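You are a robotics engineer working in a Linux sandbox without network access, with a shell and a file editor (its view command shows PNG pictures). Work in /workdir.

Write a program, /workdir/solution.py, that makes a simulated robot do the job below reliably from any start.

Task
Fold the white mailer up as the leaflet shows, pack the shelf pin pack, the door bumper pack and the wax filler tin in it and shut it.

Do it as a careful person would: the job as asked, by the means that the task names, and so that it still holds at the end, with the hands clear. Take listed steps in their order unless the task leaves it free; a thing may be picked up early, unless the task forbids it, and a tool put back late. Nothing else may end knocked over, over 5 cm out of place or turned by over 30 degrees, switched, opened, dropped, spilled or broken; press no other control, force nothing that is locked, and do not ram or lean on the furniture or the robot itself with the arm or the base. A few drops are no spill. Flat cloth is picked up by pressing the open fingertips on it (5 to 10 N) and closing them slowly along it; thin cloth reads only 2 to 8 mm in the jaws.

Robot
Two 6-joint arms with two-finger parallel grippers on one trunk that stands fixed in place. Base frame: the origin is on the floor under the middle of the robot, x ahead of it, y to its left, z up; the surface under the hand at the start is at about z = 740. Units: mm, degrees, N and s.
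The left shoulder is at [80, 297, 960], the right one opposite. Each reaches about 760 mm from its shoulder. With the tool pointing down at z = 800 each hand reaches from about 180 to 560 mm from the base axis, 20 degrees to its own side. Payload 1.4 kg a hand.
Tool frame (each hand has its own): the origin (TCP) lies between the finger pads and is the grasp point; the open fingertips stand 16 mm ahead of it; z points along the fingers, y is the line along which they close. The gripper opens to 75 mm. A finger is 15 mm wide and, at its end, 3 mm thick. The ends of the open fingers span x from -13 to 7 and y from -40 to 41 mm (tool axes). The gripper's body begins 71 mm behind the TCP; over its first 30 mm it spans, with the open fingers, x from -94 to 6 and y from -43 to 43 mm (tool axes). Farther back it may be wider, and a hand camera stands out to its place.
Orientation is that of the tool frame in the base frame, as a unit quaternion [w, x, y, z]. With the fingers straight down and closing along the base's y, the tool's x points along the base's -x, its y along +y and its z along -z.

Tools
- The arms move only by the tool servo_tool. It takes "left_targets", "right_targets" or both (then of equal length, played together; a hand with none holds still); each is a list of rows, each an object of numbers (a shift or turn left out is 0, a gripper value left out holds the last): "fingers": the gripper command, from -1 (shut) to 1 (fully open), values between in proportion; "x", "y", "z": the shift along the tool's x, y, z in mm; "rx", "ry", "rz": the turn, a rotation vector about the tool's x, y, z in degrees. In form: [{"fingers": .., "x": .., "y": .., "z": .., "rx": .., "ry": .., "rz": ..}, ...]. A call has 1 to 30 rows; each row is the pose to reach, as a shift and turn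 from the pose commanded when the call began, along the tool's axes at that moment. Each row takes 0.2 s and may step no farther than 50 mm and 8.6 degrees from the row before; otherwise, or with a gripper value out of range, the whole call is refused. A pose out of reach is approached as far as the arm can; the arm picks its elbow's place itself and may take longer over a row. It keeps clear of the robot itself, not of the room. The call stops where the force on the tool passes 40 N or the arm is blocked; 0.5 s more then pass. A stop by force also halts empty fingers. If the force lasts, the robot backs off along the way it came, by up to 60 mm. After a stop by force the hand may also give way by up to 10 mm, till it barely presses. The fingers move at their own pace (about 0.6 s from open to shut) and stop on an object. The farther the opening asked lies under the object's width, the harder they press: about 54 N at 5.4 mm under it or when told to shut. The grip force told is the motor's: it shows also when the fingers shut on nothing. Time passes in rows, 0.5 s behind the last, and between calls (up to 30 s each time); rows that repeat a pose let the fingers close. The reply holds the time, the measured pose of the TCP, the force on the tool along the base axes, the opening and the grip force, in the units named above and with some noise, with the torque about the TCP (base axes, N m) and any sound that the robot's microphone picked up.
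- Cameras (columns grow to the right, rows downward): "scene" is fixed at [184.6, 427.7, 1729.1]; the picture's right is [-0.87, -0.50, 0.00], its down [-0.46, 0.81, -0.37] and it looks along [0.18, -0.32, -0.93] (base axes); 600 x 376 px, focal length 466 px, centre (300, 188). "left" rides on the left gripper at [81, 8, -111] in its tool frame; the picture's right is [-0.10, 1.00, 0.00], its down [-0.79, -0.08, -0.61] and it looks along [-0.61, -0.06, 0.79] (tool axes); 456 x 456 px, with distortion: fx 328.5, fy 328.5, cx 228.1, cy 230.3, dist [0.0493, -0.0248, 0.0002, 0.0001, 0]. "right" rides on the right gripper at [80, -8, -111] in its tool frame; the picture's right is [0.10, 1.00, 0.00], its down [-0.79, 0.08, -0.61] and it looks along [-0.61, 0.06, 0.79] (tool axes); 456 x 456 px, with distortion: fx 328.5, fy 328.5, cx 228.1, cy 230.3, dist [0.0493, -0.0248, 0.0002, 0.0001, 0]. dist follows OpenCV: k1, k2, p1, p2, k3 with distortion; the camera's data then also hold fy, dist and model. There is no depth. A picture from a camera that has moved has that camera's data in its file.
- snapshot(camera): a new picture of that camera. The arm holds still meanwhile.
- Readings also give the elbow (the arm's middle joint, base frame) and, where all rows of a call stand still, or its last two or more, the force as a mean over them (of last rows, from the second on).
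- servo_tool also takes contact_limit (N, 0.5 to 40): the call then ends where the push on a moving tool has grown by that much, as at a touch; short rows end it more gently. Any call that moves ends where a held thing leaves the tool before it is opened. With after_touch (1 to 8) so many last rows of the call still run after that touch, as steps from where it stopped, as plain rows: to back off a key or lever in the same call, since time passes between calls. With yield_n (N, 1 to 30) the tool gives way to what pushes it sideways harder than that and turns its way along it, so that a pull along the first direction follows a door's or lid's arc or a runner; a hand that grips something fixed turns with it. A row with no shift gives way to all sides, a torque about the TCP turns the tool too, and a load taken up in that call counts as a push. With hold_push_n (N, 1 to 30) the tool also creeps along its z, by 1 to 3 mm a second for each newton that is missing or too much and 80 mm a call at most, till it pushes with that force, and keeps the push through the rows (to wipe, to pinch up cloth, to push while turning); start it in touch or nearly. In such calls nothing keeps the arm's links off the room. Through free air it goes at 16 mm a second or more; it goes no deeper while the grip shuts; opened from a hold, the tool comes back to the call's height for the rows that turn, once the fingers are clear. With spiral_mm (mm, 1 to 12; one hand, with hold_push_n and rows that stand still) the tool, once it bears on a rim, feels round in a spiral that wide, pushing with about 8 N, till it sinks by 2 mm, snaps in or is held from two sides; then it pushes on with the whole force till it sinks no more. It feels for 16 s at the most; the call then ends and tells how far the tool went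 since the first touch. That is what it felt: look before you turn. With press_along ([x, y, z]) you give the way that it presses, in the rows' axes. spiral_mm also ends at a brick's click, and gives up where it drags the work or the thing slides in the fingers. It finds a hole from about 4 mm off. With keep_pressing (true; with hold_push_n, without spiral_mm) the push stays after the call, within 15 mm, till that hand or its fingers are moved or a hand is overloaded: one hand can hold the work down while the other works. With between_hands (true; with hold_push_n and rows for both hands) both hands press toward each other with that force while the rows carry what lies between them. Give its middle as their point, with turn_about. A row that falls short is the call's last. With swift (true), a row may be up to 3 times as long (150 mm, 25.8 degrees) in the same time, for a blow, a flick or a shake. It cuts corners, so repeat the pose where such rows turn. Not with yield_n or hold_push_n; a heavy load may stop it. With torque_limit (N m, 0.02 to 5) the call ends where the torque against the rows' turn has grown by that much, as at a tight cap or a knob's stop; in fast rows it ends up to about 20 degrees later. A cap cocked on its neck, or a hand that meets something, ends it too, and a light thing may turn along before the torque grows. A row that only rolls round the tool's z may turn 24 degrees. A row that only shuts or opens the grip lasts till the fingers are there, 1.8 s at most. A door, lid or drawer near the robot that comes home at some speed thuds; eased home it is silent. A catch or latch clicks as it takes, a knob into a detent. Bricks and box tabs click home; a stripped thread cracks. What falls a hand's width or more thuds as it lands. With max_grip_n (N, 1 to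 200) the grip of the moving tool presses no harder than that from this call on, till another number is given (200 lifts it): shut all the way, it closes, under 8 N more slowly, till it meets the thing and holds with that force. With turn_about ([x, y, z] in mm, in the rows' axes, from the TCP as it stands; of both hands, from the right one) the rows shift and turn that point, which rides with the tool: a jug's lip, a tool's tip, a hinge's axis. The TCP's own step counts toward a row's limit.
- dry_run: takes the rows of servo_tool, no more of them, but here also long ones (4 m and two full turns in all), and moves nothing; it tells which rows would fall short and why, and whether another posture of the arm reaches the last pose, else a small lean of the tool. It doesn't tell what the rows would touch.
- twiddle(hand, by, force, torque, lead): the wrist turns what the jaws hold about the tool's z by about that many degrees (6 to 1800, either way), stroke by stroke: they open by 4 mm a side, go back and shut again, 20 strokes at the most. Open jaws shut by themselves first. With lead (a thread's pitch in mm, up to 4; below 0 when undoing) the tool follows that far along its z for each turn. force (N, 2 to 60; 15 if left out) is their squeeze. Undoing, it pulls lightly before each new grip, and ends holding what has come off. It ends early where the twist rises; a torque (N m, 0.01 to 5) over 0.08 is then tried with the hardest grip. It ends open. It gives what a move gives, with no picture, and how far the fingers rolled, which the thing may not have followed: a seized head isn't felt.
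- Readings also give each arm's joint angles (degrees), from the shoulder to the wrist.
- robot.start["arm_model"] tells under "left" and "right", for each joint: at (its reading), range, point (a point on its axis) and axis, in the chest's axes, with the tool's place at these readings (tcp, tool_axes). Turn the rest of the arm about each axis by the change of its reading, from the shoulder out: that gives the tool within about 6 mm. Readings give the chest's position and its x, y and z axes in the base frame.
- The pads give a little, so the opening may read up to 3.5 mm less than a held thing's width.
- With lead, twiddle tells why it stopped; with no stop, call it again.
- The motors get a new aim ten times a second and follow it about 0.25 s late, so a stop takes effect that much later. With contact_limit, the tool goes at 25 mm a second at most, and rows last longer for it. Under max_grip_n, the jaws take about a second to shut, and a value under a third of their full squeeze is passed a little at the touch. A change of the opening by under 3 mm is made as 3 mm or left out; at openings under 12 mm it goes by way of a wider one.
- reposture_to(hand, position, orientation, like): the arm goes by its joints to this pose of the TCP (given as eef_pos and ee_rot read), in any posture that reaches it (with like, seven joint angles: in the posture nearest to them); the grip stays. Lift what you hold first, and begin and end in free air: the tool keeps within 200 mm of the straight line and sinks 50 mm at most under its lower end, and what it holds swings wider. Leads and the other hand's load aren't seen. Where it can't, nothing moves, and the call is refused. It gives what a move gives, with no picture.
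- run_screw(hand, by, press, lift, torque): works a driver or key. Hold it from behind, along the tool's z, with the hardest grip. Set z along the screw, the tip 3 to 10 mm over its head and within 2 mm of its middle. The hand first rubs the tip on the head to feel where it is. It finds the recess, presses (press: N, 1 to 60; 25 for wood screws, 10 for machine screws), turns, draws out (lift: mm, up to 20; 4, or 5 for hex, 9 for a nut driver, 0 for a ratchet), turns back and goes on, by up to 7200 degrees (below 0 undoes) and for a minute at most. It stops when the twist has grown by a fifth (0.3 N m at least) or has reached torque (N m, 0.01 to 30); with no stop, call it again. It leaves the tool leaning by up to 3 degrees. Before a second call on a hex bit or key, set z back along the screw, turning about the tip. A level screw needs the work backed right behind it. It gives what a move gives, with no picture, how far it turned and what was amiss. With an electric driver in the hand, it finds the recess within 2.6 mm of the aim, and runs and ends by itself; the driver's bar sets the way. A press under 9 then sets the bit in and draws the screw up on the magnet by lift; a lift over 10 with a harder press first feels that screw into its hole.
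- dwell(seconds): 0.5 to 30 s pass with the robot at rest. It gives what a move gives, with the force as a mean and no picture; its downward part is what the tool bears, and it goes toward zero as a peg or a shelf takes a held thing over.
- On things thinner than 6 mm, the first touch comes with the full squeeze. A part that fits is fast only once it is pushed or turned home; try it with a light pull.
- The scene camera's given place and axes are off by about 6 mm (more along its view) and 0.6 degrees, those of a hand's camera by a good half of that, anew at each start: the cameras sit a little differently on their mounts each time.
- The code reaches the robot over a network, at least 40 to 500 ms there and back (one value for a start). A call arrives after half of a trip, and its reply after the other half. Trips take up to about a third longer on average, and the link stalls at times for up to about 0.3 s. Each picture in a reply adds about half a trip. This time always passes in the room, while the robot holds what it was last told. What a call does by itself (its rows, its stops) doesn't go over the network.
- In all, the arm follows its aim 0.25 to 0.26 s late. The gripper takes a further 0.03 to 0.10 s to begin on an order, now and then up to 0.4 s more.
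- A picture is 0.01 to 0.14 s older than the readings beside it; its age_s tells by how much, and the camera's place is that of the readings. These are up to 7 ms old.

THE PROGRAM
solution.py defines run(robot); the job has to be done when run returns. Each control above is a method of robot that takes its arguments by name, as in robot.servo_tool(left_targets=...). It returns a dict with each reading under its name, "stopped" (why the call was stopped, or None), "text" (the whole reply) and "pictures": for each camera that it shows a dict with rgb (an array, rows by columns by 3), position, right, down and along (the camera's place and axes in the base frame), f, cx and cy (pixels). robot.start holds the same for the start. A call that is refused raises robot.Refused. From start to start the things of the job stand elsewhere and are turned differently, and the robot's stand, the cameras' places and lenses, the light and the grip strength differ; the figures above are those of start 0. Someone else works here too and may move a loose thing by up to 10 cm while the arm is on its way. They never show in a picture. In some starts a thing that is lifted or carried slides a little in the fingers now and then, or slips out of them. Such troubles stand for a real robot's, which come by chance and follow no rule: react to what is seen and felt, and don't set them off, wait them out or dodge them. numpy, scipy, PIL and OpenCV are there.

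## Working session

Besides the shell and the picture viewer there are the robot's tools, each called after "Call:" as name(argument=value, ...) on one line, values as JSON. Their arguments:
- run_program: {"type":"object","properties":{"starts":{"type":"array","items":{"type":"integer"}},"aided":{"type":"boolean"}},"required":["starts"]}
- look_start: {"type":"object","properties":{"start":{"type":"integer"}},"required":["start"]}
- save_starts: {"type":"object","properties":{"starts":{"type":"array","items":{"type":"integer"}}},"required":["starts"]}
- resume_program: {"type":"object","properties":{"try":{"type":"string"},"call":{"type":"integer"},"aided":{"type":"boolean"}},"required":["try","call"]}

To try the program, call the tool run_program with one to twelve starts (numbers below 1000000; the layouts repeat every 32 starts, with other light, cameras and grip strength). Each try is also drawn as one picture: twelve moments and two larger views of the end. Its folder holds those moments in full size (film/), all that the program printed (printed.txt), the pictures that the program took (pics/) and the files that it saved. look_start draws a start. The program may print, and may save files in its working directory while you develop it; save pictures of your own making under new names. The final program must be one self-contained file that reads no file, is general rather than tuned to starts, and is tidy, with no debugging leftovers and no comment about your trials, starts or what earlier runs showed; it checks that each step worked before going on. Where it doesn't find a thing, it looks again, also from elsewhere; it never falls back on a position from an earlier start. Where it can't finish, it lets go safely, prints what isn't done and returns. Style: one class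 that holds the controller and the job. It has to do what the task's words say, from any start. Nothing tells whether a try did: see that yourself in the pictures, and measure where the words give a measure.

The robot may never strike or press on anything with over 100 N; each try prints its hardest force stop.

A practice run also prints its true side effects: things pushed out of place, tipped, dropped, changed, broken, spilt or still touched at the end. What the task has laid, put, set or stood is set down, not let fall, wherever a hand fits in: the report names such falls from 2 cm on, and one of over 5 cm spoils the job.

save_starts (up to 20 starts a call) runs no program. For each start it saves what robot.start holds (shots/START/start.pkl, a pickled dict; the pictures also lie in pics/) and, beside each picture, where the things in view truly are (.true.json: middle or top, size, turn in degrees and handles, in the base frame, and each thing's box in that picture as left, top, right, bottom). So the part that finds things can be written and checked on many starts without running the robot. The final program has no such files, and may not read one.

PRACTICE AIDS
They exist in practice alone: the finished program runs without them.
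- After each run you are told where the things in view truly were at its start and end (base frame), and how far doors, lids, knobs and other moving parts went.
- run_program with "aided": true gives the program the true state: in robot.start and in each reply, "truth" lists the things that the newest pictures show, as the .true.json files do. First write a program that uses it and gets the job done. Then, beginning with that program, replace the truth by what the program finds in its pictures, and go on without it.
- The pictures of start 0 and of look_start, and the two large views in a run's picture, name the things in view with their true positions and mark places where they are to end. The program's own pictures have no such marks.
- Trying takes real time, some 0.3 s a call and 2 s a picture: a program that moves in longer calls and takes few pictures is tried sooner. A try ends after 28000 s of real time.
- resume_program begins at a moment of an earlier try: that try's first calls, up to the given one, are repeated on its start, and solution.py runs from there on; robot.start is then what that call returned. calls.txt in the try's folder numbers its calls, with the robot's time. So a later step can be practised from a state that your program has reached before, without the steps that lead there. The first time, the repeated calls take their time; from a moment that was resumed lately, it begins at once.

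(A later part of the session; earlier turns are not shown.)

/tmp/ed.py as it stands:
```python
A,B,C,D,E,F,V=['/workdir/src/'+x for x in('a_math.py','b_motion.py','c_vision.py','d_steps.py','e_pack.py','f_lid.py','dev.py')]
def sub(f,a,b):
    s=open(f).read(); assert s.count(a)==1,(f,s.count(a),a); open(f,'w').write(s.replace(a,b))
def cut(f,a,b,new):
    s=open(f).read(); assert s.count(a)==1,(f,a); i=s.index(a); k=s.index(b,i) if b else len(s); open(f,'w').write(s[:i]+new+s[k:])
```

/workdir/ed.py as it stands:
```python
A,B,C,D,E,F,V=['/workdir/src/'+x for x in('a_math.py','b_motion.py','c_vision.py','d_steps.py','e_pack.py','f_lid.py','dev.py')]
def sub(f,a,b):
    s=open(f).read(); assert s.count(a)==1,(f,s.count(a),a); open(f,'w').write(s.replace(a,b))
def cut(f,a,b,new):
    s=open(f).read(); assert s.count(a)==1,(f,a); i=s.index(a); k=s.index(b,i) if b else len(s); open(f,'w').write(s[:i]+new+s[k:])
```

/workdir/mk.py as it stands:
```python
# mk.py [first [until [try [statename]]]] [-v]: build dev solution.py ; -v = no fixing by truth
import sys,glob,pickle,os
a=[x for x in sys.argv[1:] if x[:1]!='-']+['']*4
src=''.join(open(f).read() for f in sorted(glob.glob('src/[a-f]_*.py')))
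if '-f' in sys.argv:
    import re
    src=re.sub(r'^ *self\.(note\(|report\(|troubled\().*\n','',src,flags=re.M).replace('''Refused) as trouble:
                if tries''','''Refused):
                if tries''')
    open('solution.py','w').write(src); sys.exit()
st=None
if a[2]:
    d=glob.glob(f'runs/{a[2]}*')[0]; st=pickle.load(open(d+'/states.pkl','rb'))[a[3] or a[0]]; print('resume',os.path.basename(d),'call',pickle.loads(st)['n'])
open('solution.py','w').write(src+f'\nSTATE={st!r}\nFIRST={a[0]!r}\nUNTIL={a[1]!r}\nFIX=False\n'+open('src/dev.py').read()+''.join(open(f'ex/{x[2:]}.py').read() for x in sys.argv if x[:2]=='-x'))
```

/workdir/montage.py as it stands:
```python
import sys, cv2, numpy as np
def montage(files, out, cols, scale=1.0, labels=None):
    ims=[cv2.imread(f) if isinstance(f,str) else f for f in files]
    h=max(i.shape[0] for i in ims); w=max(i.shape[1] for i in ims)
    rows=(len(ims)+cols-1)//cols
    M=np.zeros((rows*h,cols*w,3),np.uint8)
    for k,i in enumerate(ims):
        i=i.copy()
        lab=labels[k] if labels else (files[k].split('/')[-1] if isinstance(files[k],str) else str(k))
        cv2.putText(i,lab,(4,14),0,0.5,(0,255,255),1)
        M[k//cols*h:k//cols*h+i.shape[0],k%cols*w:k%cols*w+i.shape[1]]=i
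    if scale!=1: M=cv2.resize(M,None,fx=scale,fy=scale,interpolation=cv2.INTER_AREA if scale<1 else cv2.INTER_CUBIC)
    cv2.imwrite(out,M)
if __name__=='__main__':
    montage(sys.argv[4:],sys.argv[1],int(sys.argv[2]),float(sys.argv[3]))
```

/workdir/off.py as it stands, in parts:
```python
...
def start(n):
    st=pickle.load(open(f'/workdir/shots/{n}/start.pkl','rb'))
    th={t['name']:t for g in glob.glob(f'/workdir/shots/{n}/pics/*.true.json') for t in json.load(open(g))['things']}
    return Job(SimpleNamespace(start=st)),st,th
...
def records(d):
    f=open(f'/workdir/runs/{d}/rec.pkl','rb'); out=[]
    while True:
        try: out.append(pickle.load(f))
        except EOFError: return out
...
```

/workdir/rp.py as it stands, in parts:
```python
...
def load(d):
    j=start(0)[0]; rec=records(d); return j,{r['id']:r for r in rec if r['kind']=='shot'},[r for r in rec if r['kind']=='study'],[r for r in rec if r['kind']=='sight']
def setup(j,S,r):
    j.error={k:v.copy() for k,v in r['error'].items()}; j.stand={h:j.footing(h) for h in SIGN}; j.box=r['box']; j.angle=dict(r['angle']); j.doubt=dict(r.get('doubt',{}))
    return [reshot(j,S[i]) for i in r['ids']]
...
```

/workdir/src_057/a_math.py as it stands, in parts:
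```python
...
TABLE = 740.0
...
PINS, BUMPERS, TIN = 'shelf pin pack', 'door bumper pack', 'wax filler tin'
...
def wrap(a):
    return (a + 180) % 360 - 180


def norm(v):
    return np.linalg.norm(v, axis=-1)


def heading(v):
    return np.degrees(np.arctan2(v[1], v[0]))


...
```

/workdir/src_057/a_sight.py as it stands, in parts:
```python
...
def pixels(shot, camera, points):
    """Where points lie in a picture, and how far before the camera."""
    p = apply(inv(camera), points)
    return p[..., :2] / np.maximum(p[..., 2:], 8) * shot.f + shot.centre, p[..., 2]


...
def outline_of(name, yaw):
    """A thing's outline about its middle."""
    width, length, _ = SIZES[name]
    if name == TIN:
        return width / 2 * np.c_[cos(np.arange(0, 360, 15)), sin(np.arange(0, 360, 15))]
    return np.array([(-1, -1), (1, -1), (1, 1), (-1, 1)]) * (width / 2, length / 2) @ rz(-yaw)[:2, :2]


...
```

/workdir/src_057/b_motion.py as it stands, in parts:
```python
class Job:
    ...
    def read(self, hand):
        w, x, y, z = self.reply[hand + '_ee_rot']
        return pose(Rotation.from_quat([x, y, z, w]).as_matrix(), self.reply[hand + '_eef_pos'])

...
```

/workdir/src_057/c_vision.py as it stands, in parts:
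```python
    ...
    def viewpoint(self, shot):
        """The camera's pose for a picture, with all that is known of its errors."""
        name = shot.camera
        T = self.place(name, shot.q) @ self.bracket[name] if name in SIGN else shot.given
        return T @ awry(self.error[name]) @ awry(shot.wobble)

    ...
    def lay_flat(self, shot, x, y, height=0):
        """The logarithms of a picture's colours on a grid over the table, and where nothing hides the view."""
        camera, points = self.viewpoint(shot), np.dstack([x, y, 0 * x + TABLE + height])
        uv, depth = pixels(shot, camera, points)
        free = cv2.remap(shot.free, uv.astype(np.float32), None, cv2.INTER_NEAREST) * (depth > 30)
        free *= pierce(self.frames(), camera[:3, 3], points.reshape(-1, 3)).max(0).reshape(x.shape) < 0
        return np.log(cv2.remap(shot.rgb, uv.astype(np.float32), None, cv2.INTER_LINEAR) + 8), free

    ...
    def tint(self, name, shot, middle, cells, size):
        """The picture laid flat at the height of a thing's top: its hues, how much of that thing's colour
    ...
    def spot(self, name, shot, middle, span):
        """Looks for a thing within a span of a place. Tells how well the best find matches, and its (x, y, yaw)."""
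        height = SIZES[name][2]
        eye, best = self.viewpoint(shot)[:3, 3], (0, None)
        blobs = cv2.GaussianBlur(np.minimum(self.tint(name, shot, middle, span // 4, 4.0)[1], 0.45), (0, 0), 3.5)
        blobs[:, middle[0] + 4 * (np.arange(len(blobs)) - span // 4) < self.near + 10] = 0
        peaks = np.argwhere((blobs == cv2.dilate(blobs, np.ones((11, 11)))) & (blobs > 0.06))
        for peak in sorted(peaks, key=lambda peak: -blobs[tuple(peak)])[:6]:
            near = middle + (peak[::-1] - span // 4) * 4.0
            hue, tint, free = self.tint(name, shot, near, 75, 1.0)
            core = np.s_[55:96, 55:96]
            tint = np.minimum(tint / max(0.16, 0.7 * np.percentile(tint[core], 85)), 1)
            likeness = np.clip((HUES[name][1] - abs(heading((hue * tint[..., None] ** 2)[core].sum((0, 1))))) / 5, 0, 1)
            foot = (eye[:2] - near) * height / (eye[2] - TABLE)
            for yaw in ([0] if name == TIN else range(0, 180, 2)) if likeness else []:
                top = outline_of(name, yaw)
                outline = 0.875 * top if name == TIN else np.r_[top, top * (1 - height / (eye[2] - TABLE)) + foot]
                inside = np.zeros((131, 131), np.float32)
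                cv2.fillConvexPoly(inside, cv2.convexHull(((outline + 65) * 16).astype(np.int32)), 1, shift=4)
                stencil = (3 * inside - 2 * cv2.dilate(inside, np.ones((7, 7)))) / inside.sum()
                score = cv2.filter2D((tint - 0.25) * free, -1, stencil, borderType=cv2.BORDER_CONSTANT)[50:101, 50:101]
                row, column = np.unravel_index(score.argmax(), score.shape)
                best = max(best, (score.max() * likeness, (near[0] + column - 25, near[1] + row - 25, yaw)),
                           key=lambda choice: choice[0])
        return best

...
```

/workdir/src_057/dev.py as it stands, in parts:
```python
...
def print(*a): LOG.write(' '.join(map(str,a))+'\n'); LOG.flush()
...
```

View /workdir/v/a.png

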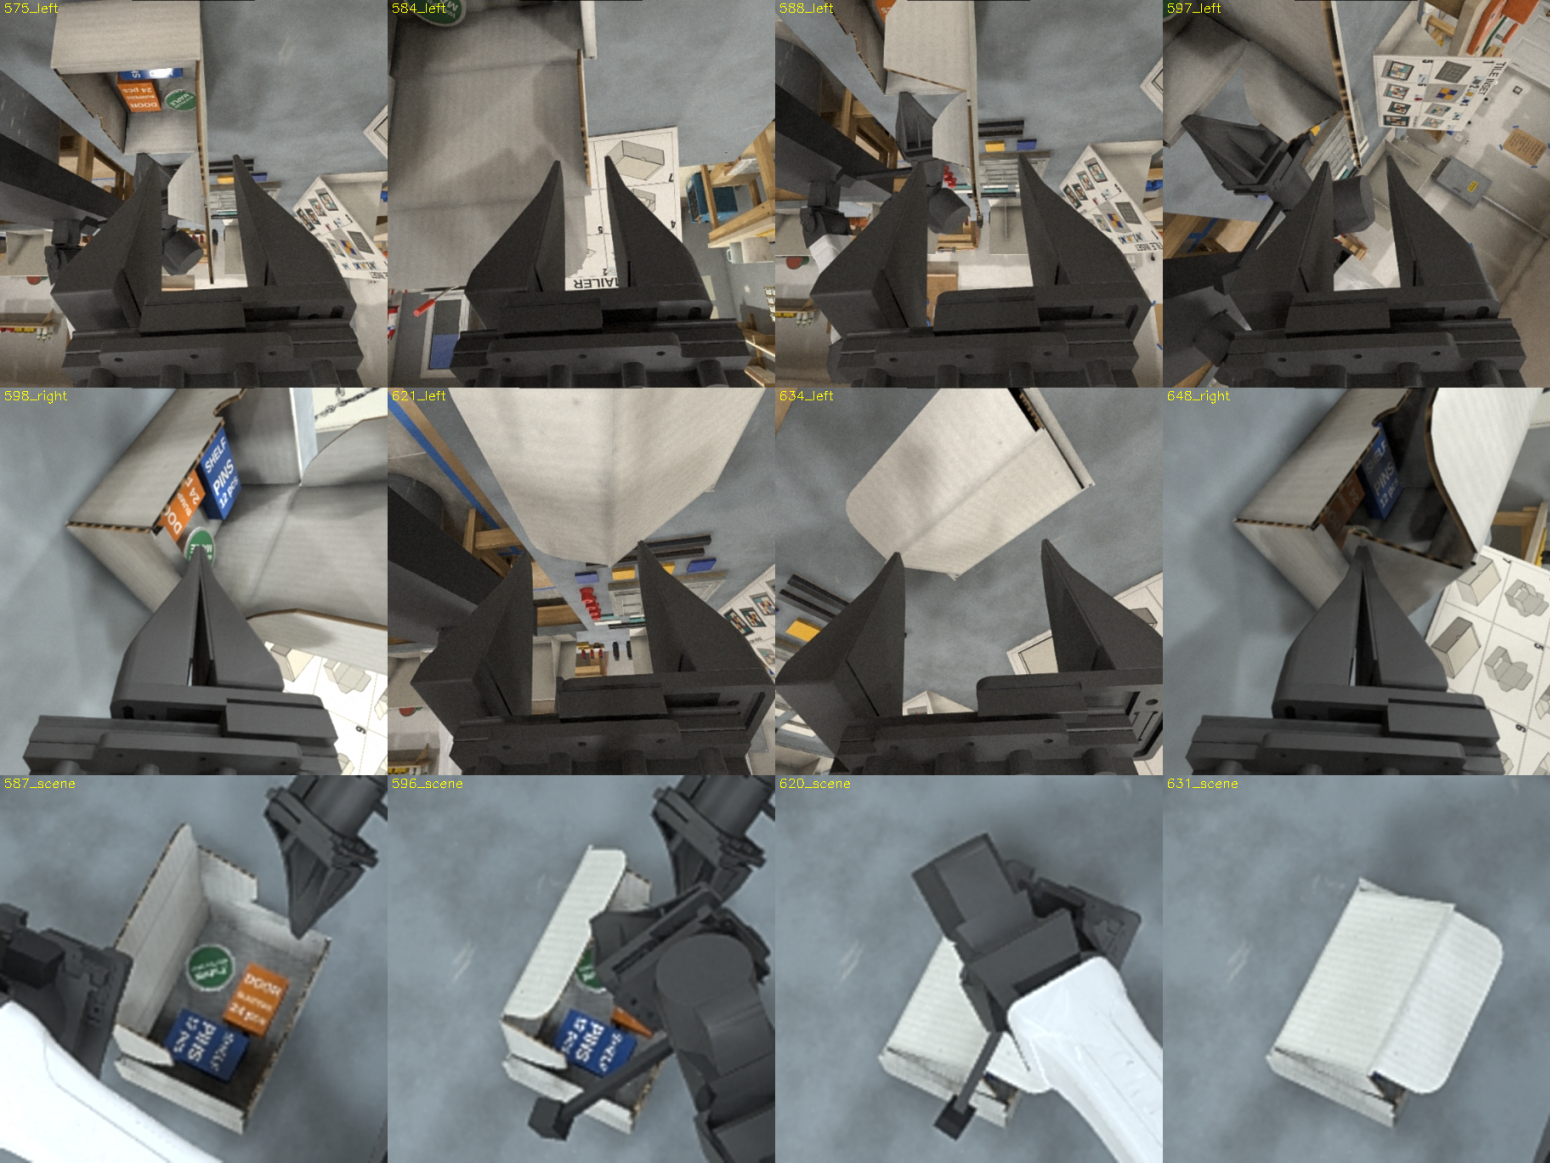

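View /workdir/runs/057_start1011/film.png

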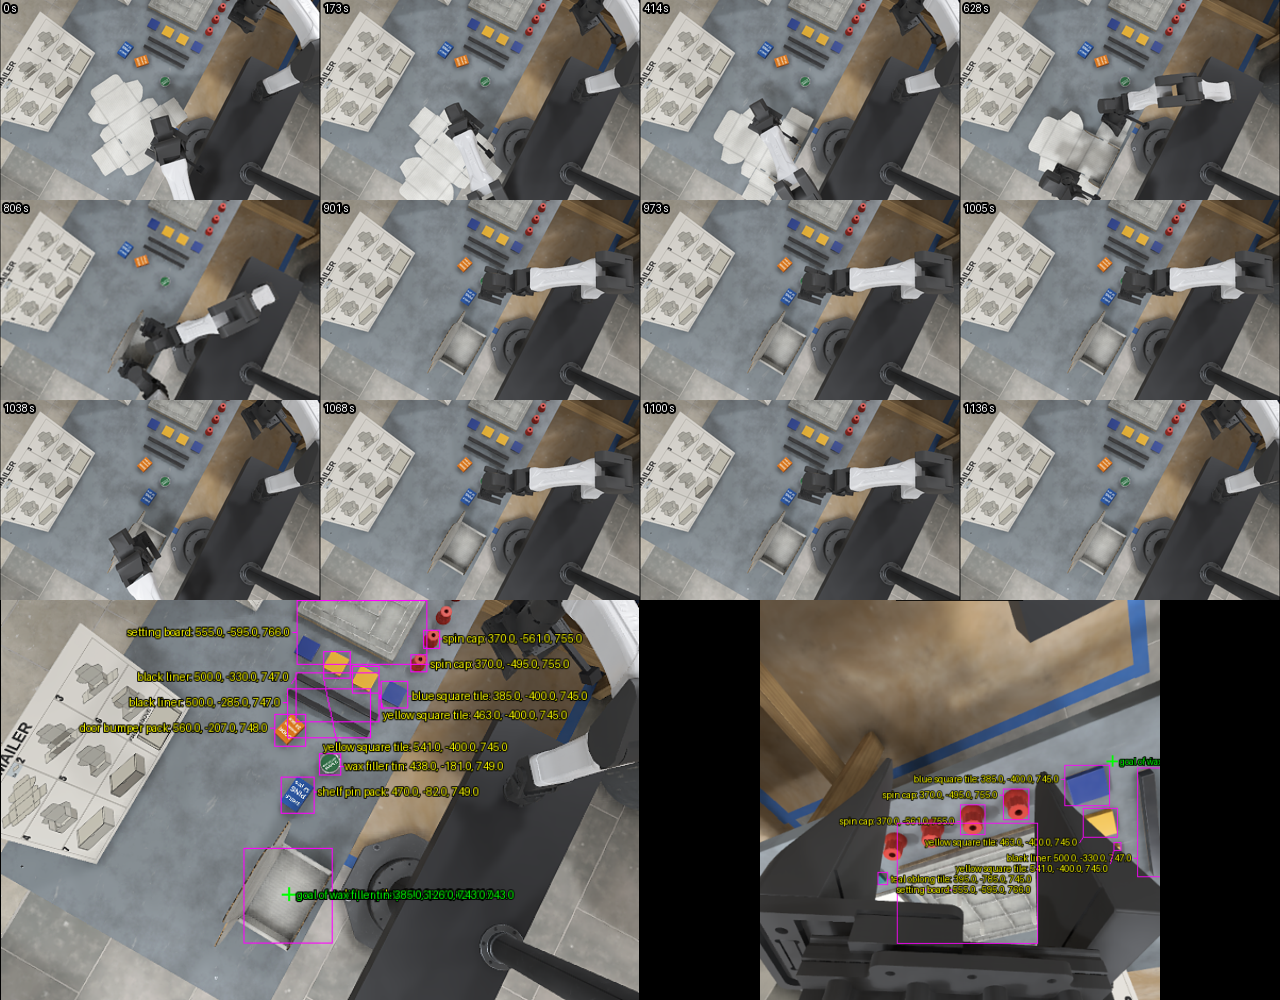

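```bash
cd /workdir && awk '$2>=860 && $2<=1000 {printf "%s:%s:%s ",$1,$2,substr($4,1,3)}' runs/057_start1011/calls.txt; echo; ls runs/057_start1011/pics | grep png | tail -110 | head -50 | tr '\n' ' '; cat sim.py | head -80
```

```text
442:860.5:ser 443:860.9:sna 444:861.4:sna 445:865.8:ser 446:866.1:sna 447:868.2:ser 448:869.8:ser 449:871.0:ser 450:872.2:ser 451:873.4:ser 452:876.2:ser 453:876.6:sna 454:877.1:sna 455:881.0:ser 456:881.3:sna 457:884.5:ser 458:884.8:sna 459:885.4:sna 460:889.0:ser 461:889.4:sna 462:892.6:ser 463:892.9:sna 464:893.4:sna 465:897.0:ser 466:897.4:sna 467:900.6:ser 468:901.0:sna 469:901.5:sna 470:905.1:ser 471:905.4:sna 472:908.6:ser 473:908.9:sna 474:909.4:sna 475:913.1:ser 476:913.4:sna 477:916.8:ser 478:917.1:sna 479:917.6:sna 480:919.6:ser 481:920.8:ser 482:922.0:ser 483:923.2:ser 484:924.3:ser 485:926.9:ser 486:928.6:ser 487:928.9:sna 488:933.9:ser 489:934.3:sna 490:934.8:sna 491:935.3:sna 492:935.8:sna 493:937.3:ser 494:938.5:ser 495:940.2:ser 496:941.4:ser 497:942.4:ser 498:943.4:ser 499:944.4:ser 500:947.1:ser 501:950.1:ser 502:953.9:ser 503:954.2:sna 504:954.7:sna 505:955.2:sna 506:955.7:sna 507:961.0:ser 508:961.3:sna 509:964.5:ser 510:964.8:sna 511:965.3:sna 512:969.1:ser 513:969.4:sna 514:972.6:ser 515:972.9:sna 516:973.4:sna 517:977.1:ser 518:977.4:sna 519:980.6:ser 520:981.0:sna 521:981.4:sna 522:985.1:ser 523:985.4:sna 524:988.6:ser 525:989.0:sna 526:989.5:sna 527:993.2:ser 528:993.5:sna 529:996.7:ser 530:997.0:sna 531:997.6:sna 
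344_scene.png 345_left.png 353_scene.png 354_left.png 356_scene.png 357_left.png 364_scene.png 365_right.png 374_scene.png 375_left.png 383_scene.png 384_left.png 413_scene.png 414_right.png 424_scene.png 425_right.png 457_scene.png 458_right.png 459_scene.png 460_right.png 462_right.png 469_scene.png 470_right.png 472_right.png 479_scene.png 480_right.png 482_right.png 489_scene.png 490_right.png 492_right.png 494_scene.png 495_right.png 497_right.png 499_scene.png 500_right.png 502_right.png 504_scene.png 505_right.png 507_right.png 509_scene.png 510_right.png 512_right.png 514_scene.png 515_right.png 523_scene.png 525_scene.png 526_left.png 527_scene.png 528_left.png 539_scene.png # kinematic dry run of solution.py: reach, arm/bench clearance, hand body vs table and panels.  sim.py [layouts...]
import sys,pickle,numpy as np,cv2,json,glob
src=open('solution.py').read().replace("LOG=open('log.txt','w')","LOG=open('/tmp/simlog%d.txt','w')"%__import__('os').getpid()).replace("'states.pkl','wb'","'/dev/null','wb'").replace("'rec.pkl','wb'","'/dev/null','wb'")
G={}; exec(src,G); globals().update({k:v for k,v in G.items() if k not in('print','run') and k[0]!='_'})
BODY=np.array([[x,y,z] for x in(-94,-70,-44,-20,6) for y in(-43,-20,0,20,43) for z in(-71,-101)]+[[-44+32*cos(a),32*sin(a),z] for a in range(0,360,45) for z in(-125,-150,-185)],float)
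CAMB=np.array([[81+x,y,-111+z] for x in(-21,21) for y in(-21,0,21) for z in(-18,12)],float)
def fingers(g): return np.array([[x,s*(g/2+t),z] for s in(1,-1) for z,xs,th in((16,(-2,6),2),(-9,(-14,6),7),(-40,(-34,-14,6),14),(-65,(-52,-22,6),20)) for x in xs for t in(0,th)],float)
def stack():
    f=sys._getframe(1); names=[]
    while f: names.append((f.f_code.co_name,f.f_lineno)); f=f.f_back
    return names
class Fake:
    Refused=KeyError
    def __init__(s,st,B,items):
        s.items=items; s.held=None; s.lastgap=0; s.pushed=False
        s.start=dict(st); s.t=0; s.job=None; s.B0=B; s.rep={}; s.n=0; s.pics=0
    def reply(s):
        r=dict(s.start); r['time_s']=s.t; r['stopped']=None; s.n+=1; j=s.job; who=[n for n,l in stack()]
        for h,T in s.T.items():
            T=forward(h,j.q[h]); q=Rotation.from_matrix(T[:3,:3]).as_quat()
            r[h+'_grip_force']=0; r[h+'_eef_pos']=T[:3,3]; r[h+'_ee_rot']=[q[3],*q[:3]]; r[h+'_finger_gap']=max(j.gap[h],8.6 if {'take_wall','roll_side'}&set(who) else 60 if 'pinch_up' in who else 2.2)
        tip=apply(j.aim(R),TIP)
        if j.gap[R]>0: s.held=None
        elif s.held is None and s.lastgap>0 and 'pick' in who:
            for t in s.items.values():
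                if norm(tip-t['centre'])<16: s.held=t; s.rel=inv(j.aim(R))@flat(*t['centre'][:2],t['yaw']); s.w=t['size'][0]-1 if s.lastgap>0 else 0
        if s.held and not s.w and not norm(j.force[R]) and s.pushed: s.held=None
        s.lastgap=j.gap[R]; s.pushed=norm(j.force[R])>0
        if s.held:
            r['right_finger_gap']=s.w; x,y,a=unflat(j.aim(R)@s.rel); s.held['centre']=[x,y,749] if s.w else [*tip[:2],749]; s.held['yaw']=a if s.w else s.held['yaw']
        if s.job.force[L][2]<-25 or s.job.force[R][2]<-25: r['heard']='click, click'
        return r
    def worst(s,k,v,w=''):
        names=stack(); step=[n for n,l in names if n.startswith('step_')]; sub=[f'{n}:{l}' for n,l in names if n not in('worst','check','servo_tool','call','stream','play','move','move_both','travel','hook','approach','solve2','between','<listcomp>')][0]
        d=s.rep.setdefault(step[0] if step else '-',{})
        if v<d.get(k,(1e9,))[0]: d[k]=(v,sub,w)
    def check(s,Q,gaps,transit):
        j=s.job; q=dict(j.q); n=len(next(iter(Q.values())))
        PF={k:inv(j.panel(k)) for k in PANELS}
        for i in range(n):
            q.update({h:Q[h][i] for h in Q}); s.worst('clear',clearance(q))
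            for h in Q:
                T=j.place(h,q[h]); s.worst('room',j.reach(h,T)[1],h[0]+str(np.argmin(np.minimum(q[h]-LIMITS[:,0],LIMITS[:,1]-q[h]))))
                P=apply(T,np.r_[BODY,CAMB+[0,8*SIGN[h],0]]); s.worst('table',P[:,2].min()-TABLE)
                if transit: P=np.r_[P,apply(T,fingers(j.gap[h]))]
                for k,F in PF.items():
                    p=apply(F,P); o=np.array(PANELS[k][2],np.float32); lo,hi=o.min(0),o.max(0)
                    d=np.hypot(norm(np.maximum(np.maximum(lo-p[:,:2],p[:,:2]-hi),0)),p[:,2]); m=d.argmin()
                    if abs(F[2,2])<.99 and d[m]<12: s.worst('panel',np.hypot(min(0,cv2.pointPolygonTest(o,tuple(map(float,p[m,:2])),True)),p[m,2])-1.5,f'{h[0]} {k} '+('body' if m<len(BODY) else 'cam' if m<len(BODY)+len(CAMB) else 'finger'))
    def servo_tool(s,**k):
        for h in s.T:
            T0=s.T[h]
            for w in k.get(h+'_targets',[]):
                T=T0@shift(w['x'],w['y'],w['z'])@turn([w['rx'],w['ry'],w['rz']]); D=inv(s.T[h])@T
                assert norm(D[:3,3])<50 and norm(turn_of(D))<8.6,(s.n,D)
                s.T[h]=T
        s.t+=.8+.2*len(k.get('left_targets',k.get('right_targets'))); return s.reply()
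    def dwell(s,seconds): s.t+=seconds; return s.reply()
play=Job.play; solve=Job.solve
def solve2(j,h,T):
    q=solve(j,h,T); names=[n for n,l in stack()]
    if 'travel' not in names: f.worst('lean',-norm(turn_of(inv(T)@j.place(h,q))))
    return q
Job.solve=solve2
def hook(j,Q,gaps=None,forces=None,**k):
    f.check(Q,gaps,sys._getframe(1).f_locals.get('by_joints')); play(j,Q,gaps,forces,**k)
Job.play=hook; init=Job.__init__
def init2(j,r): init(j,r); f.T=dict(j.sent); f.job=j
Job.__init__=init2
def shoot(j,c): f.pics+=1; return SimpleNamespace(camera=c)
def study(j,shots,doubt):
    for k in j.doubt: j.doubt[k]=2
    return 0.8
def sight(j,name,*a,**k): t=f.items[name]; j.things[name]=(*t['centre'][:2],t['yaw']); return True
def calibrate(j):
    j.park(L,R); j.box=flat(*f.B0)
    if N>31:
        g=np.random.default_rng(N)
        for h in SIGN: j.error[h][6:12]=np.clip(g.normal(size=6),-1.9,1.9)*(.6,.5,.5,2.8,2.2,3); j.stand[h]=j.footing(h)
    for h in SIGN: n=len(j.survey(h)); j.park(h); f.worst('views',n)
```

```bash
cd /workdir && python3 - <<'E'
import cv2
from montage import montage
P='runs/057_start1011/pics/'
fs=['462_right','472_right','482_right','492_right','495_right','497_right']
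ims=[cv2.imread(P+f+'.png') for f in fs]
for f in ('459_scene','494_scene'):
    im=cv2.imread(P+f+'.png'); ims.append(cv2.resize(im[70:230,210:370],(456,456),interpolation=cv2.INTER_CUBIC)); fs.append(f)
montage(ims,'v/a.png',4,0.8,fs)
E
```

```text
(no output)
```

View /workdir/v/a.png

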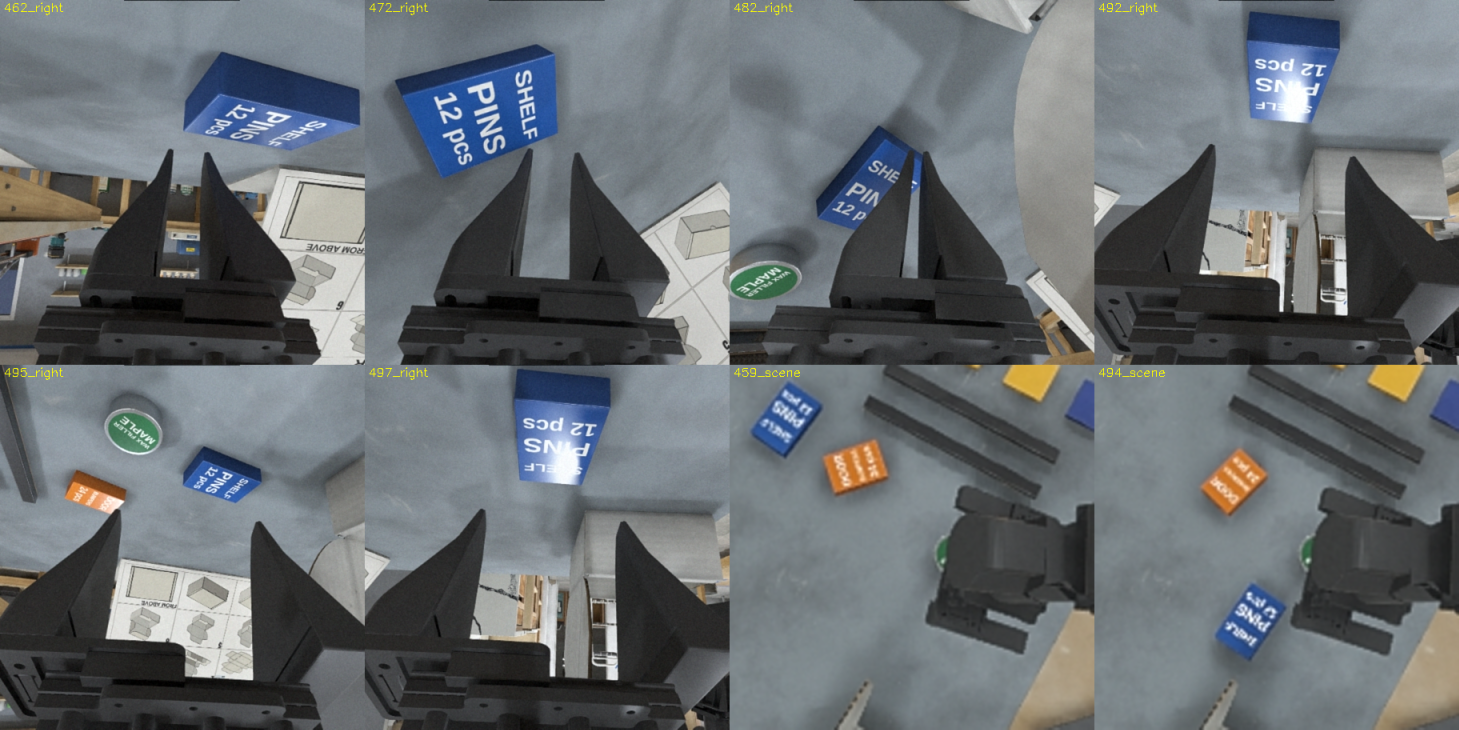

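```bash
cd /workdir && cat rp.py | head -30; cat > t58.py <<'E'
# accuracy of spot() on all recorded sightings (cached shots)
from rp import *
import re,os
if not os.path.exists('/tmp/spots.pkl'):
  out=[]
  for run in ('054','055','056'):
    for d in sorted(glob.glob(f'runs/{run}*')):
        try: j,S,T,G=load(d[5:])
        except Exception as e: continue
        n=d.split('start')[1]; m=re.search(r'edge (\d+)',open(d+'/log.txt').read())
        if not m: continue
        for r in [r for r in G if r['truth'] and r['span']!=40][:22]:
            shots=setup(j,S,r); t=np.array(r['truth']['centre'][:2])+(0 if r['bias'] is None else r['bias'][:2])
            if r['truth']['tilt']>5 or r['truth']['centre'][2]>752: continue
            for s in shots:
                v=j.viewpoint(s); uv,dep=pixels(s,v,np.array([*t,TABLE+17]))
                x=SimpleNamespace(**{k:getattr(s,k) for k in('camera','f','centre','size','free')},rgb=s.rgb.round().astype(np.uint8),view=v)
                out.append(dict(n=n,id=s.id,name=r['name'],span=r['span'],middle=r['middle'],t=t,yaw=r['truth']['yaw'],shot=x,box=j.box,angle=dict(j.angle),near=int(m[1])))
  pickle.dump(out,open('/tmp/spots.pkl','wb')); print(len(out))
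E
python3 mk.py; time python3 t58.py; ls -la /tmp/spots.pkl
```

```text
# replay recorded looks:  rp.py dir... [-dCALL,CALL draws]
from off import *
def short(n): return ''.join(w[0] for w in n.split()) if ' ' in n else n
def load(d):
    j=start(0)[0]; rec=records(d); return j,{r['id']:r for r in rec if r['kind']=='shot'},[r for r in rec if r['kind']=='study'],[r for r in rec if r['kind']=='sight']
def setup(j,S,r):
    j.error={k:v.copy() for k,v in r['error'].items()}; j.stand={h:j.footing(h) for h in SIGN}; j.box=r['box']; j.angle=dict(r['angle']); j.doubt=dict(r.get('doubt',{}))
    return [reshot(j,S[i]) for i in r['ids']]
def replay(j,S,r,verbose=True):
    shots=setup(j,S,r); o=''; bad=False
    try: j.study(shots,r['arg'])
    except Trouble: o='LOST'; bad=True
    e=unflat(j.box)-r['B'][:3]-r['bias']; e[2]=wrap(e[2])
    if abs(e).max()>3.2: o+=f' e{e}'; bad=True
    for k in r['doubt']:
        d=j.angle[k]-r['truth'].get(k,np.nan)
        if abs(d)>max(3,j.doubt[k]) or (r['doubt'][k]>4 and j.doubt[k]>4 and k in r['truth']): o+=f' {short(k)}={j.angle[k]:.0f}({d:+.0f}~{j.doubt[k]:.0f})'; bad=True
    if bad and verbose: print(r['ids'][-1][0],r['who'],o)
    return shots,bad
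if __name__=='__main__':
    dr=[int(c) for a in sys.argv if a[:2]=='-d' for c in a[2:].split(',')]; ims=[]
    for d in [a for a in sys.argv[1:] if a[0]!='-']:
        j,S,T,_=load(d); print('#',d)
        for r in T:
            if r['bias'] is None or (dr and r['ids'][-1][0] not in dr) or not r['doubt']: continue
            shots,bad=replay(j,S,r)
            if dr: ims+=[draw(j,s,1,f'{s.id}') for s in shots[::-1]]
    if ims: sheet(ims,4,scale=.8 if len(ims)>2 else 1)
759
-rw-r--r-- 1 agent agent 652957232 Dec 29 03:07 /tmp/spots.pkl
real	0m10.760s
user	0m10.235s
sys	0m2.626s
```

```bash
cd /workdir && cat > t59.py <<'E'
from rp import *
D=pickle.load(open('/tmp/spots.pkl','rb')); j=start(0)[0]; j.viewpoint=lambda s:s.view
part=int(sys.argv[1]); res=[]
for k,r in enumerate(D):
    if k%2!=part: continue
    s=SimpleNamespace(**vars(r['shot'])); s.rgb=s.rgb.astype(np.float32); j.box,j.angle,j.near=r['box'],r['angle'],r['near']
    sc,p=j.spot(r['name'],s,np.array(r['middle']),r['span'])
    o=outline_of(r['name'],r['yaw'])*.8+r['t']; vis=j.lay_flat(s,o[:,0][None],o[:,1][None],17)[1].mean()
    e=norm(np.array(p[:2])-r['t']) if p else 999; a=abs(wrap(2*(p[2]-r['yaw']))/2)*(r['name']!=TIN) if p else 0
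    res.append((k,r['n'],r['id'][0],r['name'][0],s.camera[0]+('c' if r['span']<100 else ''),round(float(sc),2),round(e),round(a),round(vis,2)))
pickle.dump(res,open(f'/tmp/res{part}.pkl','wb'))
E
cat > t60.py <<'E'
import pickle,numpy as np
R=sum((pickle.load(open(f'/tmp/res{p}.pkl','rb')) for p in (0,1)),[])
for k in 'sdw':
    for c in ('s','r','rc'):
        a=[x for x in R if x[3]==k and x[4]==c and x[6]<40 and x[5]>(.18 if c=='rc' else .3)]; A=np.array([x[5:8] for x in a]); n=len([x for x in R if x[3]==k and x[4]==c])
        print(k,c,len(a),'/',n,'score',np.percentile(A[:,0],[0,10,50]).round(2).tolist(),'err',np.percentile(A[:,1],[50,90,100]).round().tolist(),'yaw',np.percentile(A[:,2],[50,90,100]).round().tolist())
print('false',sorted([x for x in R if x[6]>=40 and x[5]>.15],key=lambda x:-x[5])[:8])
print('bad',sorted([x for x in R if (9<x[6]<40 or x[7]>12) and x[6]<40 and x[5]>(.18 if x[4]=='rc' else .3)],key=lambda x:-x[6])[:14])
E
cat > spots.sh <<'E'
python3 mk.py; OMP_NUM_THREADS=1 python3 t59.py 0 & OMP_NUM_THREADS=1 python3 t59.py 1; wait; python3 t60.py
E
time sh spots.sh
```

```text
s s 76 / 94 score [0.32, 0.39, 0.46] err [3.0, 4.0, 13.0] yaw [1.0, 2.0, 5.0]
s r 55 / 94 score [0.33, 0.34, 0.49] err [3.0, 15.0, 19.0] yaw [1.0, 6.0, 57.0]
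s rc 56 / 56 score [0.28, 0.41, 0.54] err [3.0, 6.0, 8.0] yaw [1.0, 2.0, 17.0]
d s 91 / 117 score [0.32, 0.5, 0.66] err [3.0, 4.0, 10.0] yaw [1.0, 9.0, 83.0]
d r 56 / 117 score [0.31, 0.38, 0.58] err [3.0, 10.0, 12.0] yaw [1.0, 3.0, 73.0]
d rc 68 / 71 score [0.24, 0.49, 0.69] err [3.0, 4.0, 14.0] yaw [1.0, 1.0, 87.0]
w s 73 / 86 score [0.31, 0.53, 0.59] err [3.0, 5.0, 8.0] yaw [0.0, 0.0, 0.0]
w r 29 / 86 score [0.31, 0.54, 0.67] err [2.0, 3.0, 7.0] yaw [0.0, 0.0, 0.0]
w rc 38 / 38 score [0.33, 0.47, 0.69] err [2.0, 4.0, 5.0] yaw [0.0, 0.0, 0.0]
false [(550, '161', 473, 'd', 's', 0.34, 248, 27, np.float64(0.5)), (565, '161', 524, 'd', 's', 0.34, 225, 39, np.float64(0.0)), (520, '160', 444, 'd', 's', 0.31, 458, 29, np.float64(0.0)), (530, '160', 476, 'd', 's', 0.29, 456, 23, np.float64(0.0)), (537, '160', 492, 'd', 's', 0.29, 411, 24, np.float64(0.0)), (528, '160', 473, 'd', 's', 0.28, 456, 29, np.float64(0.0)), (567, '161', 527, 'd', 'rc', 0.26, 228, 63, np.float64(0.0)), (570, '161', 538, 'd', 's', 0.25, 234, 57, np.float64(0.0))]
bad [(679, '168', 446, 's', 'r', 0.34, 19, 3, np.float64(1.0)), (751, '184', 432, 's', 'r', 0.33, 17, 6, np.float64(1.0)), (556, '161', 479, 's', 'r', 0.36, 16, 8, np.float64(1.0)), (547, '161', 44, 's', 'r', 0.37, 16, 8, np.float64(1.0)), (549, '161', 474, 's', 'r', 0.36, 16, 8, np.float64(1.0)), (277, '143', 390, 's', 'r', 0.34, 15, 57, np.float64(1.0)), (588, '162', 412, 's', 'r', 0.35, 14, 7, np.float64(1.0)), (145, '117', 495, 'd', 'rc', 0.24, 14, 87, np.float64(0.25)), (539, '161', 38, 's', 's', 0.33, 13, 0, np.float64(1.0)), (12, '101', 442, 'd', 'r', 0.55, 12, 6, np.float64(1.0)), (630, '164', 489, 'd', 'r', 0.53, 12, 1, np.float64(1.0)), (734, '180', 442, 's', 'r', 0.42, 11, 1, np.float64(1.0)), (571, '161', 539, 'd', 'r', 0.33, 11, 73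, np.float64(0.5)), (16, '101', 465, 'd', 'rc', 0.43, 10, 0, np.float64(1.0))]
real	2m0.112s
user	3m40.782s
sys	0m11.804s
```

```bash
cd /workdir && python3 - <<'E'
from ed import *
sub(C,"""            foot = (eye[:2] - near)""","""            patches = cv2.connectedComponents(cv2.morphologyEx(np.uint8(tint > 0.4), cv2.MORPH_OPEN, np.ones((2, 2))))[1]
            patch = np.argwhere(patches == np.bincount(patches[core].flat, tint[core].flat > np.float32(0.4)).argmax())
            cv2.fillConvexPoly(tint, cv2.convexHull(patch[:, ::-1].astype(np.int32)), 1)        # print and glare count too
            foot = (eye[:2] - near)""")
E
sed -n '/def spot/,/return best/p' src/c_vision.py
```

```text
    def spot(self, name, shot, middle, span):
        """Looks for a thing within a span of a place. Tells how well the best find matches, and its (x, y, yaw)."""
        height = SIZES[name][2]
        eye, best = self.viewpoint(shot)[:3, 3], (0, None)
        blobs = cv2.GaussianBlur(np.minimum(self.tint(name, shot, middle, span // 4, 4.0)[1], 0.45), (0, 0), 3.5)
        blobs[:, middle[0] + 4 * (np.arange(len(blobs)) - span // 4) < self.near + 10] = 0
        peaks = np.argwhere((blobs == cv2.dilate(blobs, np.ones((11, 11)))) & (blobs > 0.06))
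        for peak in sorted(peaks, key=lambda peak: -blobs[tuple(peak)])[:6]:
            near = middle + (peak[::-1] - span // 4) * 4.0
            hue, tint, free = self.tint(name, shot, near, 75, 1.0)
            core = np.s_[55:96, 55:96]
            tint = np.minimum(tint / max(0.16, 0.7 * np.percentile(tint[core], 85)), 1)
            likeness = np.clip((HUES[name][1] - abs(heading((hue * tint[..., None] ** 2)[core].sum((0, 1))))) / 5, 0, 1)
            patches = cv2.connectedComponents(cv2.morphologyEx(np.uint8(tint > 0.4), cv2.MORPH_OPEN, np.ones((2, 2))))[1]
            patch = np.argwhere(patches == np.bincount(patches[core].flat, tint[core].flat > np.float32(0.4)).argmax())
            cv2.fillConvexPoly(tint, cv2.convexHull(patch[:, ::-1].astype(np.int32)), 1)        # print and glare count too
            foot = (eye[:2] - near) * height / (eye[2] - TABLE)
            for yaw in ([0] if name == TIN else range(0, 180, 2)) if likeness else []:
                top = outline_of(name, yaw)
                outline = 0.875 * top if name == TIN else np.r_[top, top * (1 - height / (eye[2] - TABLE)) + foot]
                inside = np.zeros((131, 131), np.float32)
                cv2.fillConvexPoly(inside, cv2.convexHull(((outline + 65) * 16).astype(np.int32)), 1, shift=4)
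                stencil = (3 * inside - 2 * cv2.dilate(inside, np.ones((7, 7)))) / inside.sum()
                score = cv2.filter2D((tint - 0.25) * free, -1, stencil, borderType=cv2.BORDER_CONSTANT)[50:101, 50:101]
                row, column = np.unravel_index(score.argmax(), score.shape)
                best = max(best, (score.max() * likeness, (near[0] + column - 25, near[1] + row - 25, yaw)),
                           key=lambda choice: choice[0])
        return best
```

```bash
cd /workdir && python3 - <<'E'
from ed import *
cut(C,"""            patches = cv2.conn""","""            foot = (eye""","""            for patch in cv2.findContours(np.uint8(tint > 0.45), cv2.RETR_EXTERNAL, cv2.CHAIN_APPROX_SIMPLE)[0]:
                cv2.fillConvexPoly(tint, cv2.convexHull(patch), 1)          # print and glare belong to the thing
""")
E
sh spots.sh
```

```text
s s 82 / 94 score [0.31, 0.56, 0.77] err [3.0, 7.0, 18.0] yaw [1.0, 3.0, 72.0]
s r 60 / 94 score [0.32, 0.54, 0.77] err [4.0, 14.0, 26.0] yaw [1.0, 10.0, 78.0]
s rc 56 / 56 score [0.57, 0.65, 0.8] err [3.0, 6.0, 8.0] yaw [1.0, 2.0, 15.0]
d s 96 / 117 score [0.32, 0.4, 0.78] err [3.0, 7.0, 16.0] yaw [1.0, 13.0, 89.0]
d r 70 / 117 score [0.36, 0.49, 0.76] err [4.0, 12.0, 16.0] yaw [1.0, 9.0, 73.0]
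d rc 68 / 71 score [0.29, 0.67, 0.83] err [3.0, 5.0, 12.0] yaw [1.0, 1.0, 5.0]
w s 73 / 86 score [0.35, 0.69, 0.79] err [3.0, 5.0, 8.0] yaw [0.0, 0.0, 0.0]
w r 29 / 86 score [0.39, 0.73, 0.87] err [2.0, 3.0, 7.0] yaw [0.0, 0.0, 0.0]
w rc 38 / 38 score [0.45, 0.7, 0.88] err [2.0, 4.0, 5.0] yaw [0.0, 0.0, 0.0]
false [(537, '160', 492, 'd', 's', 0.62, 415, 14, np.float64(0.0)), (520, '160', 444, 'd', 's', 0.55, 455, 33, np.float64(0.0)), (528, '160', 473, 'd', 's', 0.55, 455, 23, np.float64(0.0)), (530, '160', 476, 'd', 's', 0.53, 457, 21, np.float64(0.0)), (550, '161', 473, 'd', 's', 0.43, 248, 29, np.float64(0.5)), (565, '161', 524, 'd', 's', 0.43, 226, 71, np.float64(0.0)), (570, '161', 538, 'd', 's', 0.35, 242, 65, np.float64(0.0)), (568, '161', 535, 'd', 's', 0.27, 229, 49, np.float64(0.0))]
bad [(581, '162', 402, 's', 'r', 0.36, 26, 78, np.float64(0.75)), (59, '105', 449, 's', 'r', 0.44, 19, 74, np.float64(0.75)), (558, '161', 488, 's', 's', 0.37, 18, 6, np.float64(0.5)), (548, '161', 473, 's', 's', 0.32, 17, 2, np.float64(1.0)), (473, '156', 394, 's', 's', 0.38, 17, 49, np.float64(0.5)), (146, '117', 497, 'd', 's', 0.34, 16, 81, np.float64(0.5)), (556, '161', 479, 's', 'r', 0.56, 16, 8, np.float64(1.0)), (547, '161', 44, 's', 'r', 0.57, 16, 10, np.float64(1.0)), (549, '161', 474, 's', 'r', 0.56, 16, 58, np.float64(1.0)), (561, '161', 498, 's', 's', 0.43, 16, 15, np.float64(0.75)), (653, '167', 441, 'd', 'r', 0.48, 16, 31, np.float64(0.75)), (657, '167', 444, 'd', 'r', 0.43, 16, 27, np.float64(1.0)), (667, '167', 465, 'd', 'r', 0.43, 16, 27, np.float64(0.75)), (671, '167', 468, 'd', 'r', 0.48, 16, 31, np.float64(1.0))]
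```

```bash
cd /workdir && cat > t61.py <<'E'
from rp import *
import collections,re
D=pickle.load(open('/tmp/spots.pkl','rb')); j=start(0)[0]; j.viewpoint=lambda s:s.view
liner={}
res=collections.defaultdict(list)
for k,r in enumerate(D):
    if r['name']!=BUMPERS: continue
    s=SimpleNamespace(**vars(r['shot'])); s.rgb=s.rgb.astype(np.float32); j.box,j.angle,j.near=r['box'],r['angle'],r['near']
    if r['n'] not in liner:
        d=glob.glob(f"runs/05[456]_start{r['n']}")[0]; liner[r['n']]={tuple(x['truth']['yellow square tile']['centre'][:2]) for x in records(d[5:]) if x['kind']=='shot' and 'yellow square tile' in x['truth']}
    for kind,p in [('T',r['t'])]+[('F',np.array(p)) for p in liner[r['n']]]:
        hue,tint,free=j.tint(BUMPERS,s,p,75,1.0); core=np.s_[55:96,55:96]
        if free[core].mean()<.8: continue
        m=np.percentile(tint[core],85); tint=np.minimum(tint/max(.16,.7*m),1)
        v=(hue*tint[...,None]**2)[core].sum((0,1))/max(1e-3,(tint**2)[core].sum())
        res[r['n'],kind,s.camera[0]].append((309+heading(v),norm(v),m))
for n in sorted({k[0] for k in res},key=int):
    print(n,*[f"{kind}{c} {np.min(res[n,kind,c],0)[0]:.0f}-{np.max(res[n,kind,c],0)[0]:.0f}/{np.median(res[n,kind,c],0)[1]:.2f}" if res[n,kind,c] else '-' for c in 'sr' for kind in 'TF'],sep='  ')
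E
python3 t61.py
```

```text
99  Ts 308-309/0.70  Fs 286-288/0.86  Tr 316-316/0.63  Fr 285-285/1.06
101  Ts 306-306/0.83  Fs 285-286/0.96  Tr 311-317/0.66  Fr 284-285/1.03
102  Ts 309-309/0.73  Fs 286-288/0.86  Tr 302-316/0.67  Fr 286-286/0.94
105  Ts 301-302/0.86  Fs 285-285/0.94  Tr 299-311/0.68  Fr 286-288/0.63
107  Ts 306-307/0.81  Fs 285-287/0.89  Tr 301-303/1.04  Fr 284-284/1.08
110  Ts 305-305/0.78  Fs 285-286/0.90  Tr 302-314/0.73  Fr 284-286/0.97
113  Ts 306-308/0.61  Fs 287-288/0.90  Tr 302-303/1.07  Fr 286-289/0.83
117  Ts 307-307/0.76  Fs 285-285/1.04  Tr 298-308/0.99  Fr 287-289/0.80
118  Ts 311-311/0.70  Fs 286-287/0.87  Tr 308-308/0.84  Fr 286-289/0.90
122  Ts 308-308/0.77  Fs 287-288/0.86  Tr 304-321/0.67  Fr 288-294/0.67
123  Ts 307-308/0.79  Fs 286-287/0.97  Tr 298-313/0.75  Fr 287-291/0.80
125  Ts 308-309/0.79  Fs 286-287/0.94  Tr 296-303/1.09  Fr 287-289/0.83
140  Ts 307-308/0.78  Fs 286-287/0.88  Tr 301-305/0.98  Fr 289-289/0.79
143  Ts 309-310/0.72  Fs 286-287/0.92  Tr 309-309/0.79  Fr 290-290/0.69
144  Ts 307-307/0.72  Fs 285-286/0.97  Tr 300-317/0.80  Fr 285-289/0.72
146  Ts 307-308/0.73  Fs 286-287/0.86  Tr 302-314/0.78  Fr 286-290/0.73
147  Ts 306-306/0.80  Fs 286-289/0.87  Tr 302-318/0.97  Fr 288-292/0.73
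151  Ts 307-308/0.76  Fs 286-289/0.80  Tr 313-317/0.62  Fr 285-287/0.96
153  Ts 307-309/0.80  Fs 285-286/0.77  Tr 299-322/0.77  Fr 288-288/0.84
155  Ts 306-306/0.82  Fs 285-286/1.01  Tr 297-324/0.65  Fr 286-289/0.88
156  Ts 310-310/0.72  Fs 285-286/0.75  Tr 302-313/0.90  Fr 284-285/1.03
157  Ts 309-309/0.76  -  Tr 298-304/1.04  Fr 288-290/0.75
158  Ts 308-309/0.69  Fs 285-286/0.80  Tr 304-315/0.78  -
159  Ts 307-308/0.78  Fs 286-288/0.86  Tr 300-319/0.78  Fr 288-288/0.83
160  -  Fs 286-287/0.67  Tr 299-328/0.60  Fr 285-286/1.02
161  Ts 316-316/0.48  Fs 284-288/0.70  Tr 297-316/0.43  Fr 282-284/1.04
162  Ts 309-309/0.76  Fs 287-289/0.80  Tr 302-313/0.86  Fr 287-292/0.72
164  Ts 305-305/0.81  Fs 285-286/0.91  Tr 305-317/0.63  Fr 286-286/0.92
167  Ts 311-312/0.68  Fs 286-286/0.93  Tr 298-326/0.38  -
168  Ts 308-308/0.79  Fs 286-286/0.96  Tr 302-302/1.10  -
170  Ts 310-310/0.73  Fs 286-287/0.90  Tr 302-322/0.75  -
173  Ts 307-307/0.77  Fs 286-288/0.88  Tr 304-325/0.70  -
180  Ts 304-304/0.77  Fs 286-287/0.82  Tr 304-313/0.79  Fr 286-286/0.87
184  Ts 304-304/0.79  Fs 285-285/0.94  Tr 304-309/0.86  -
```

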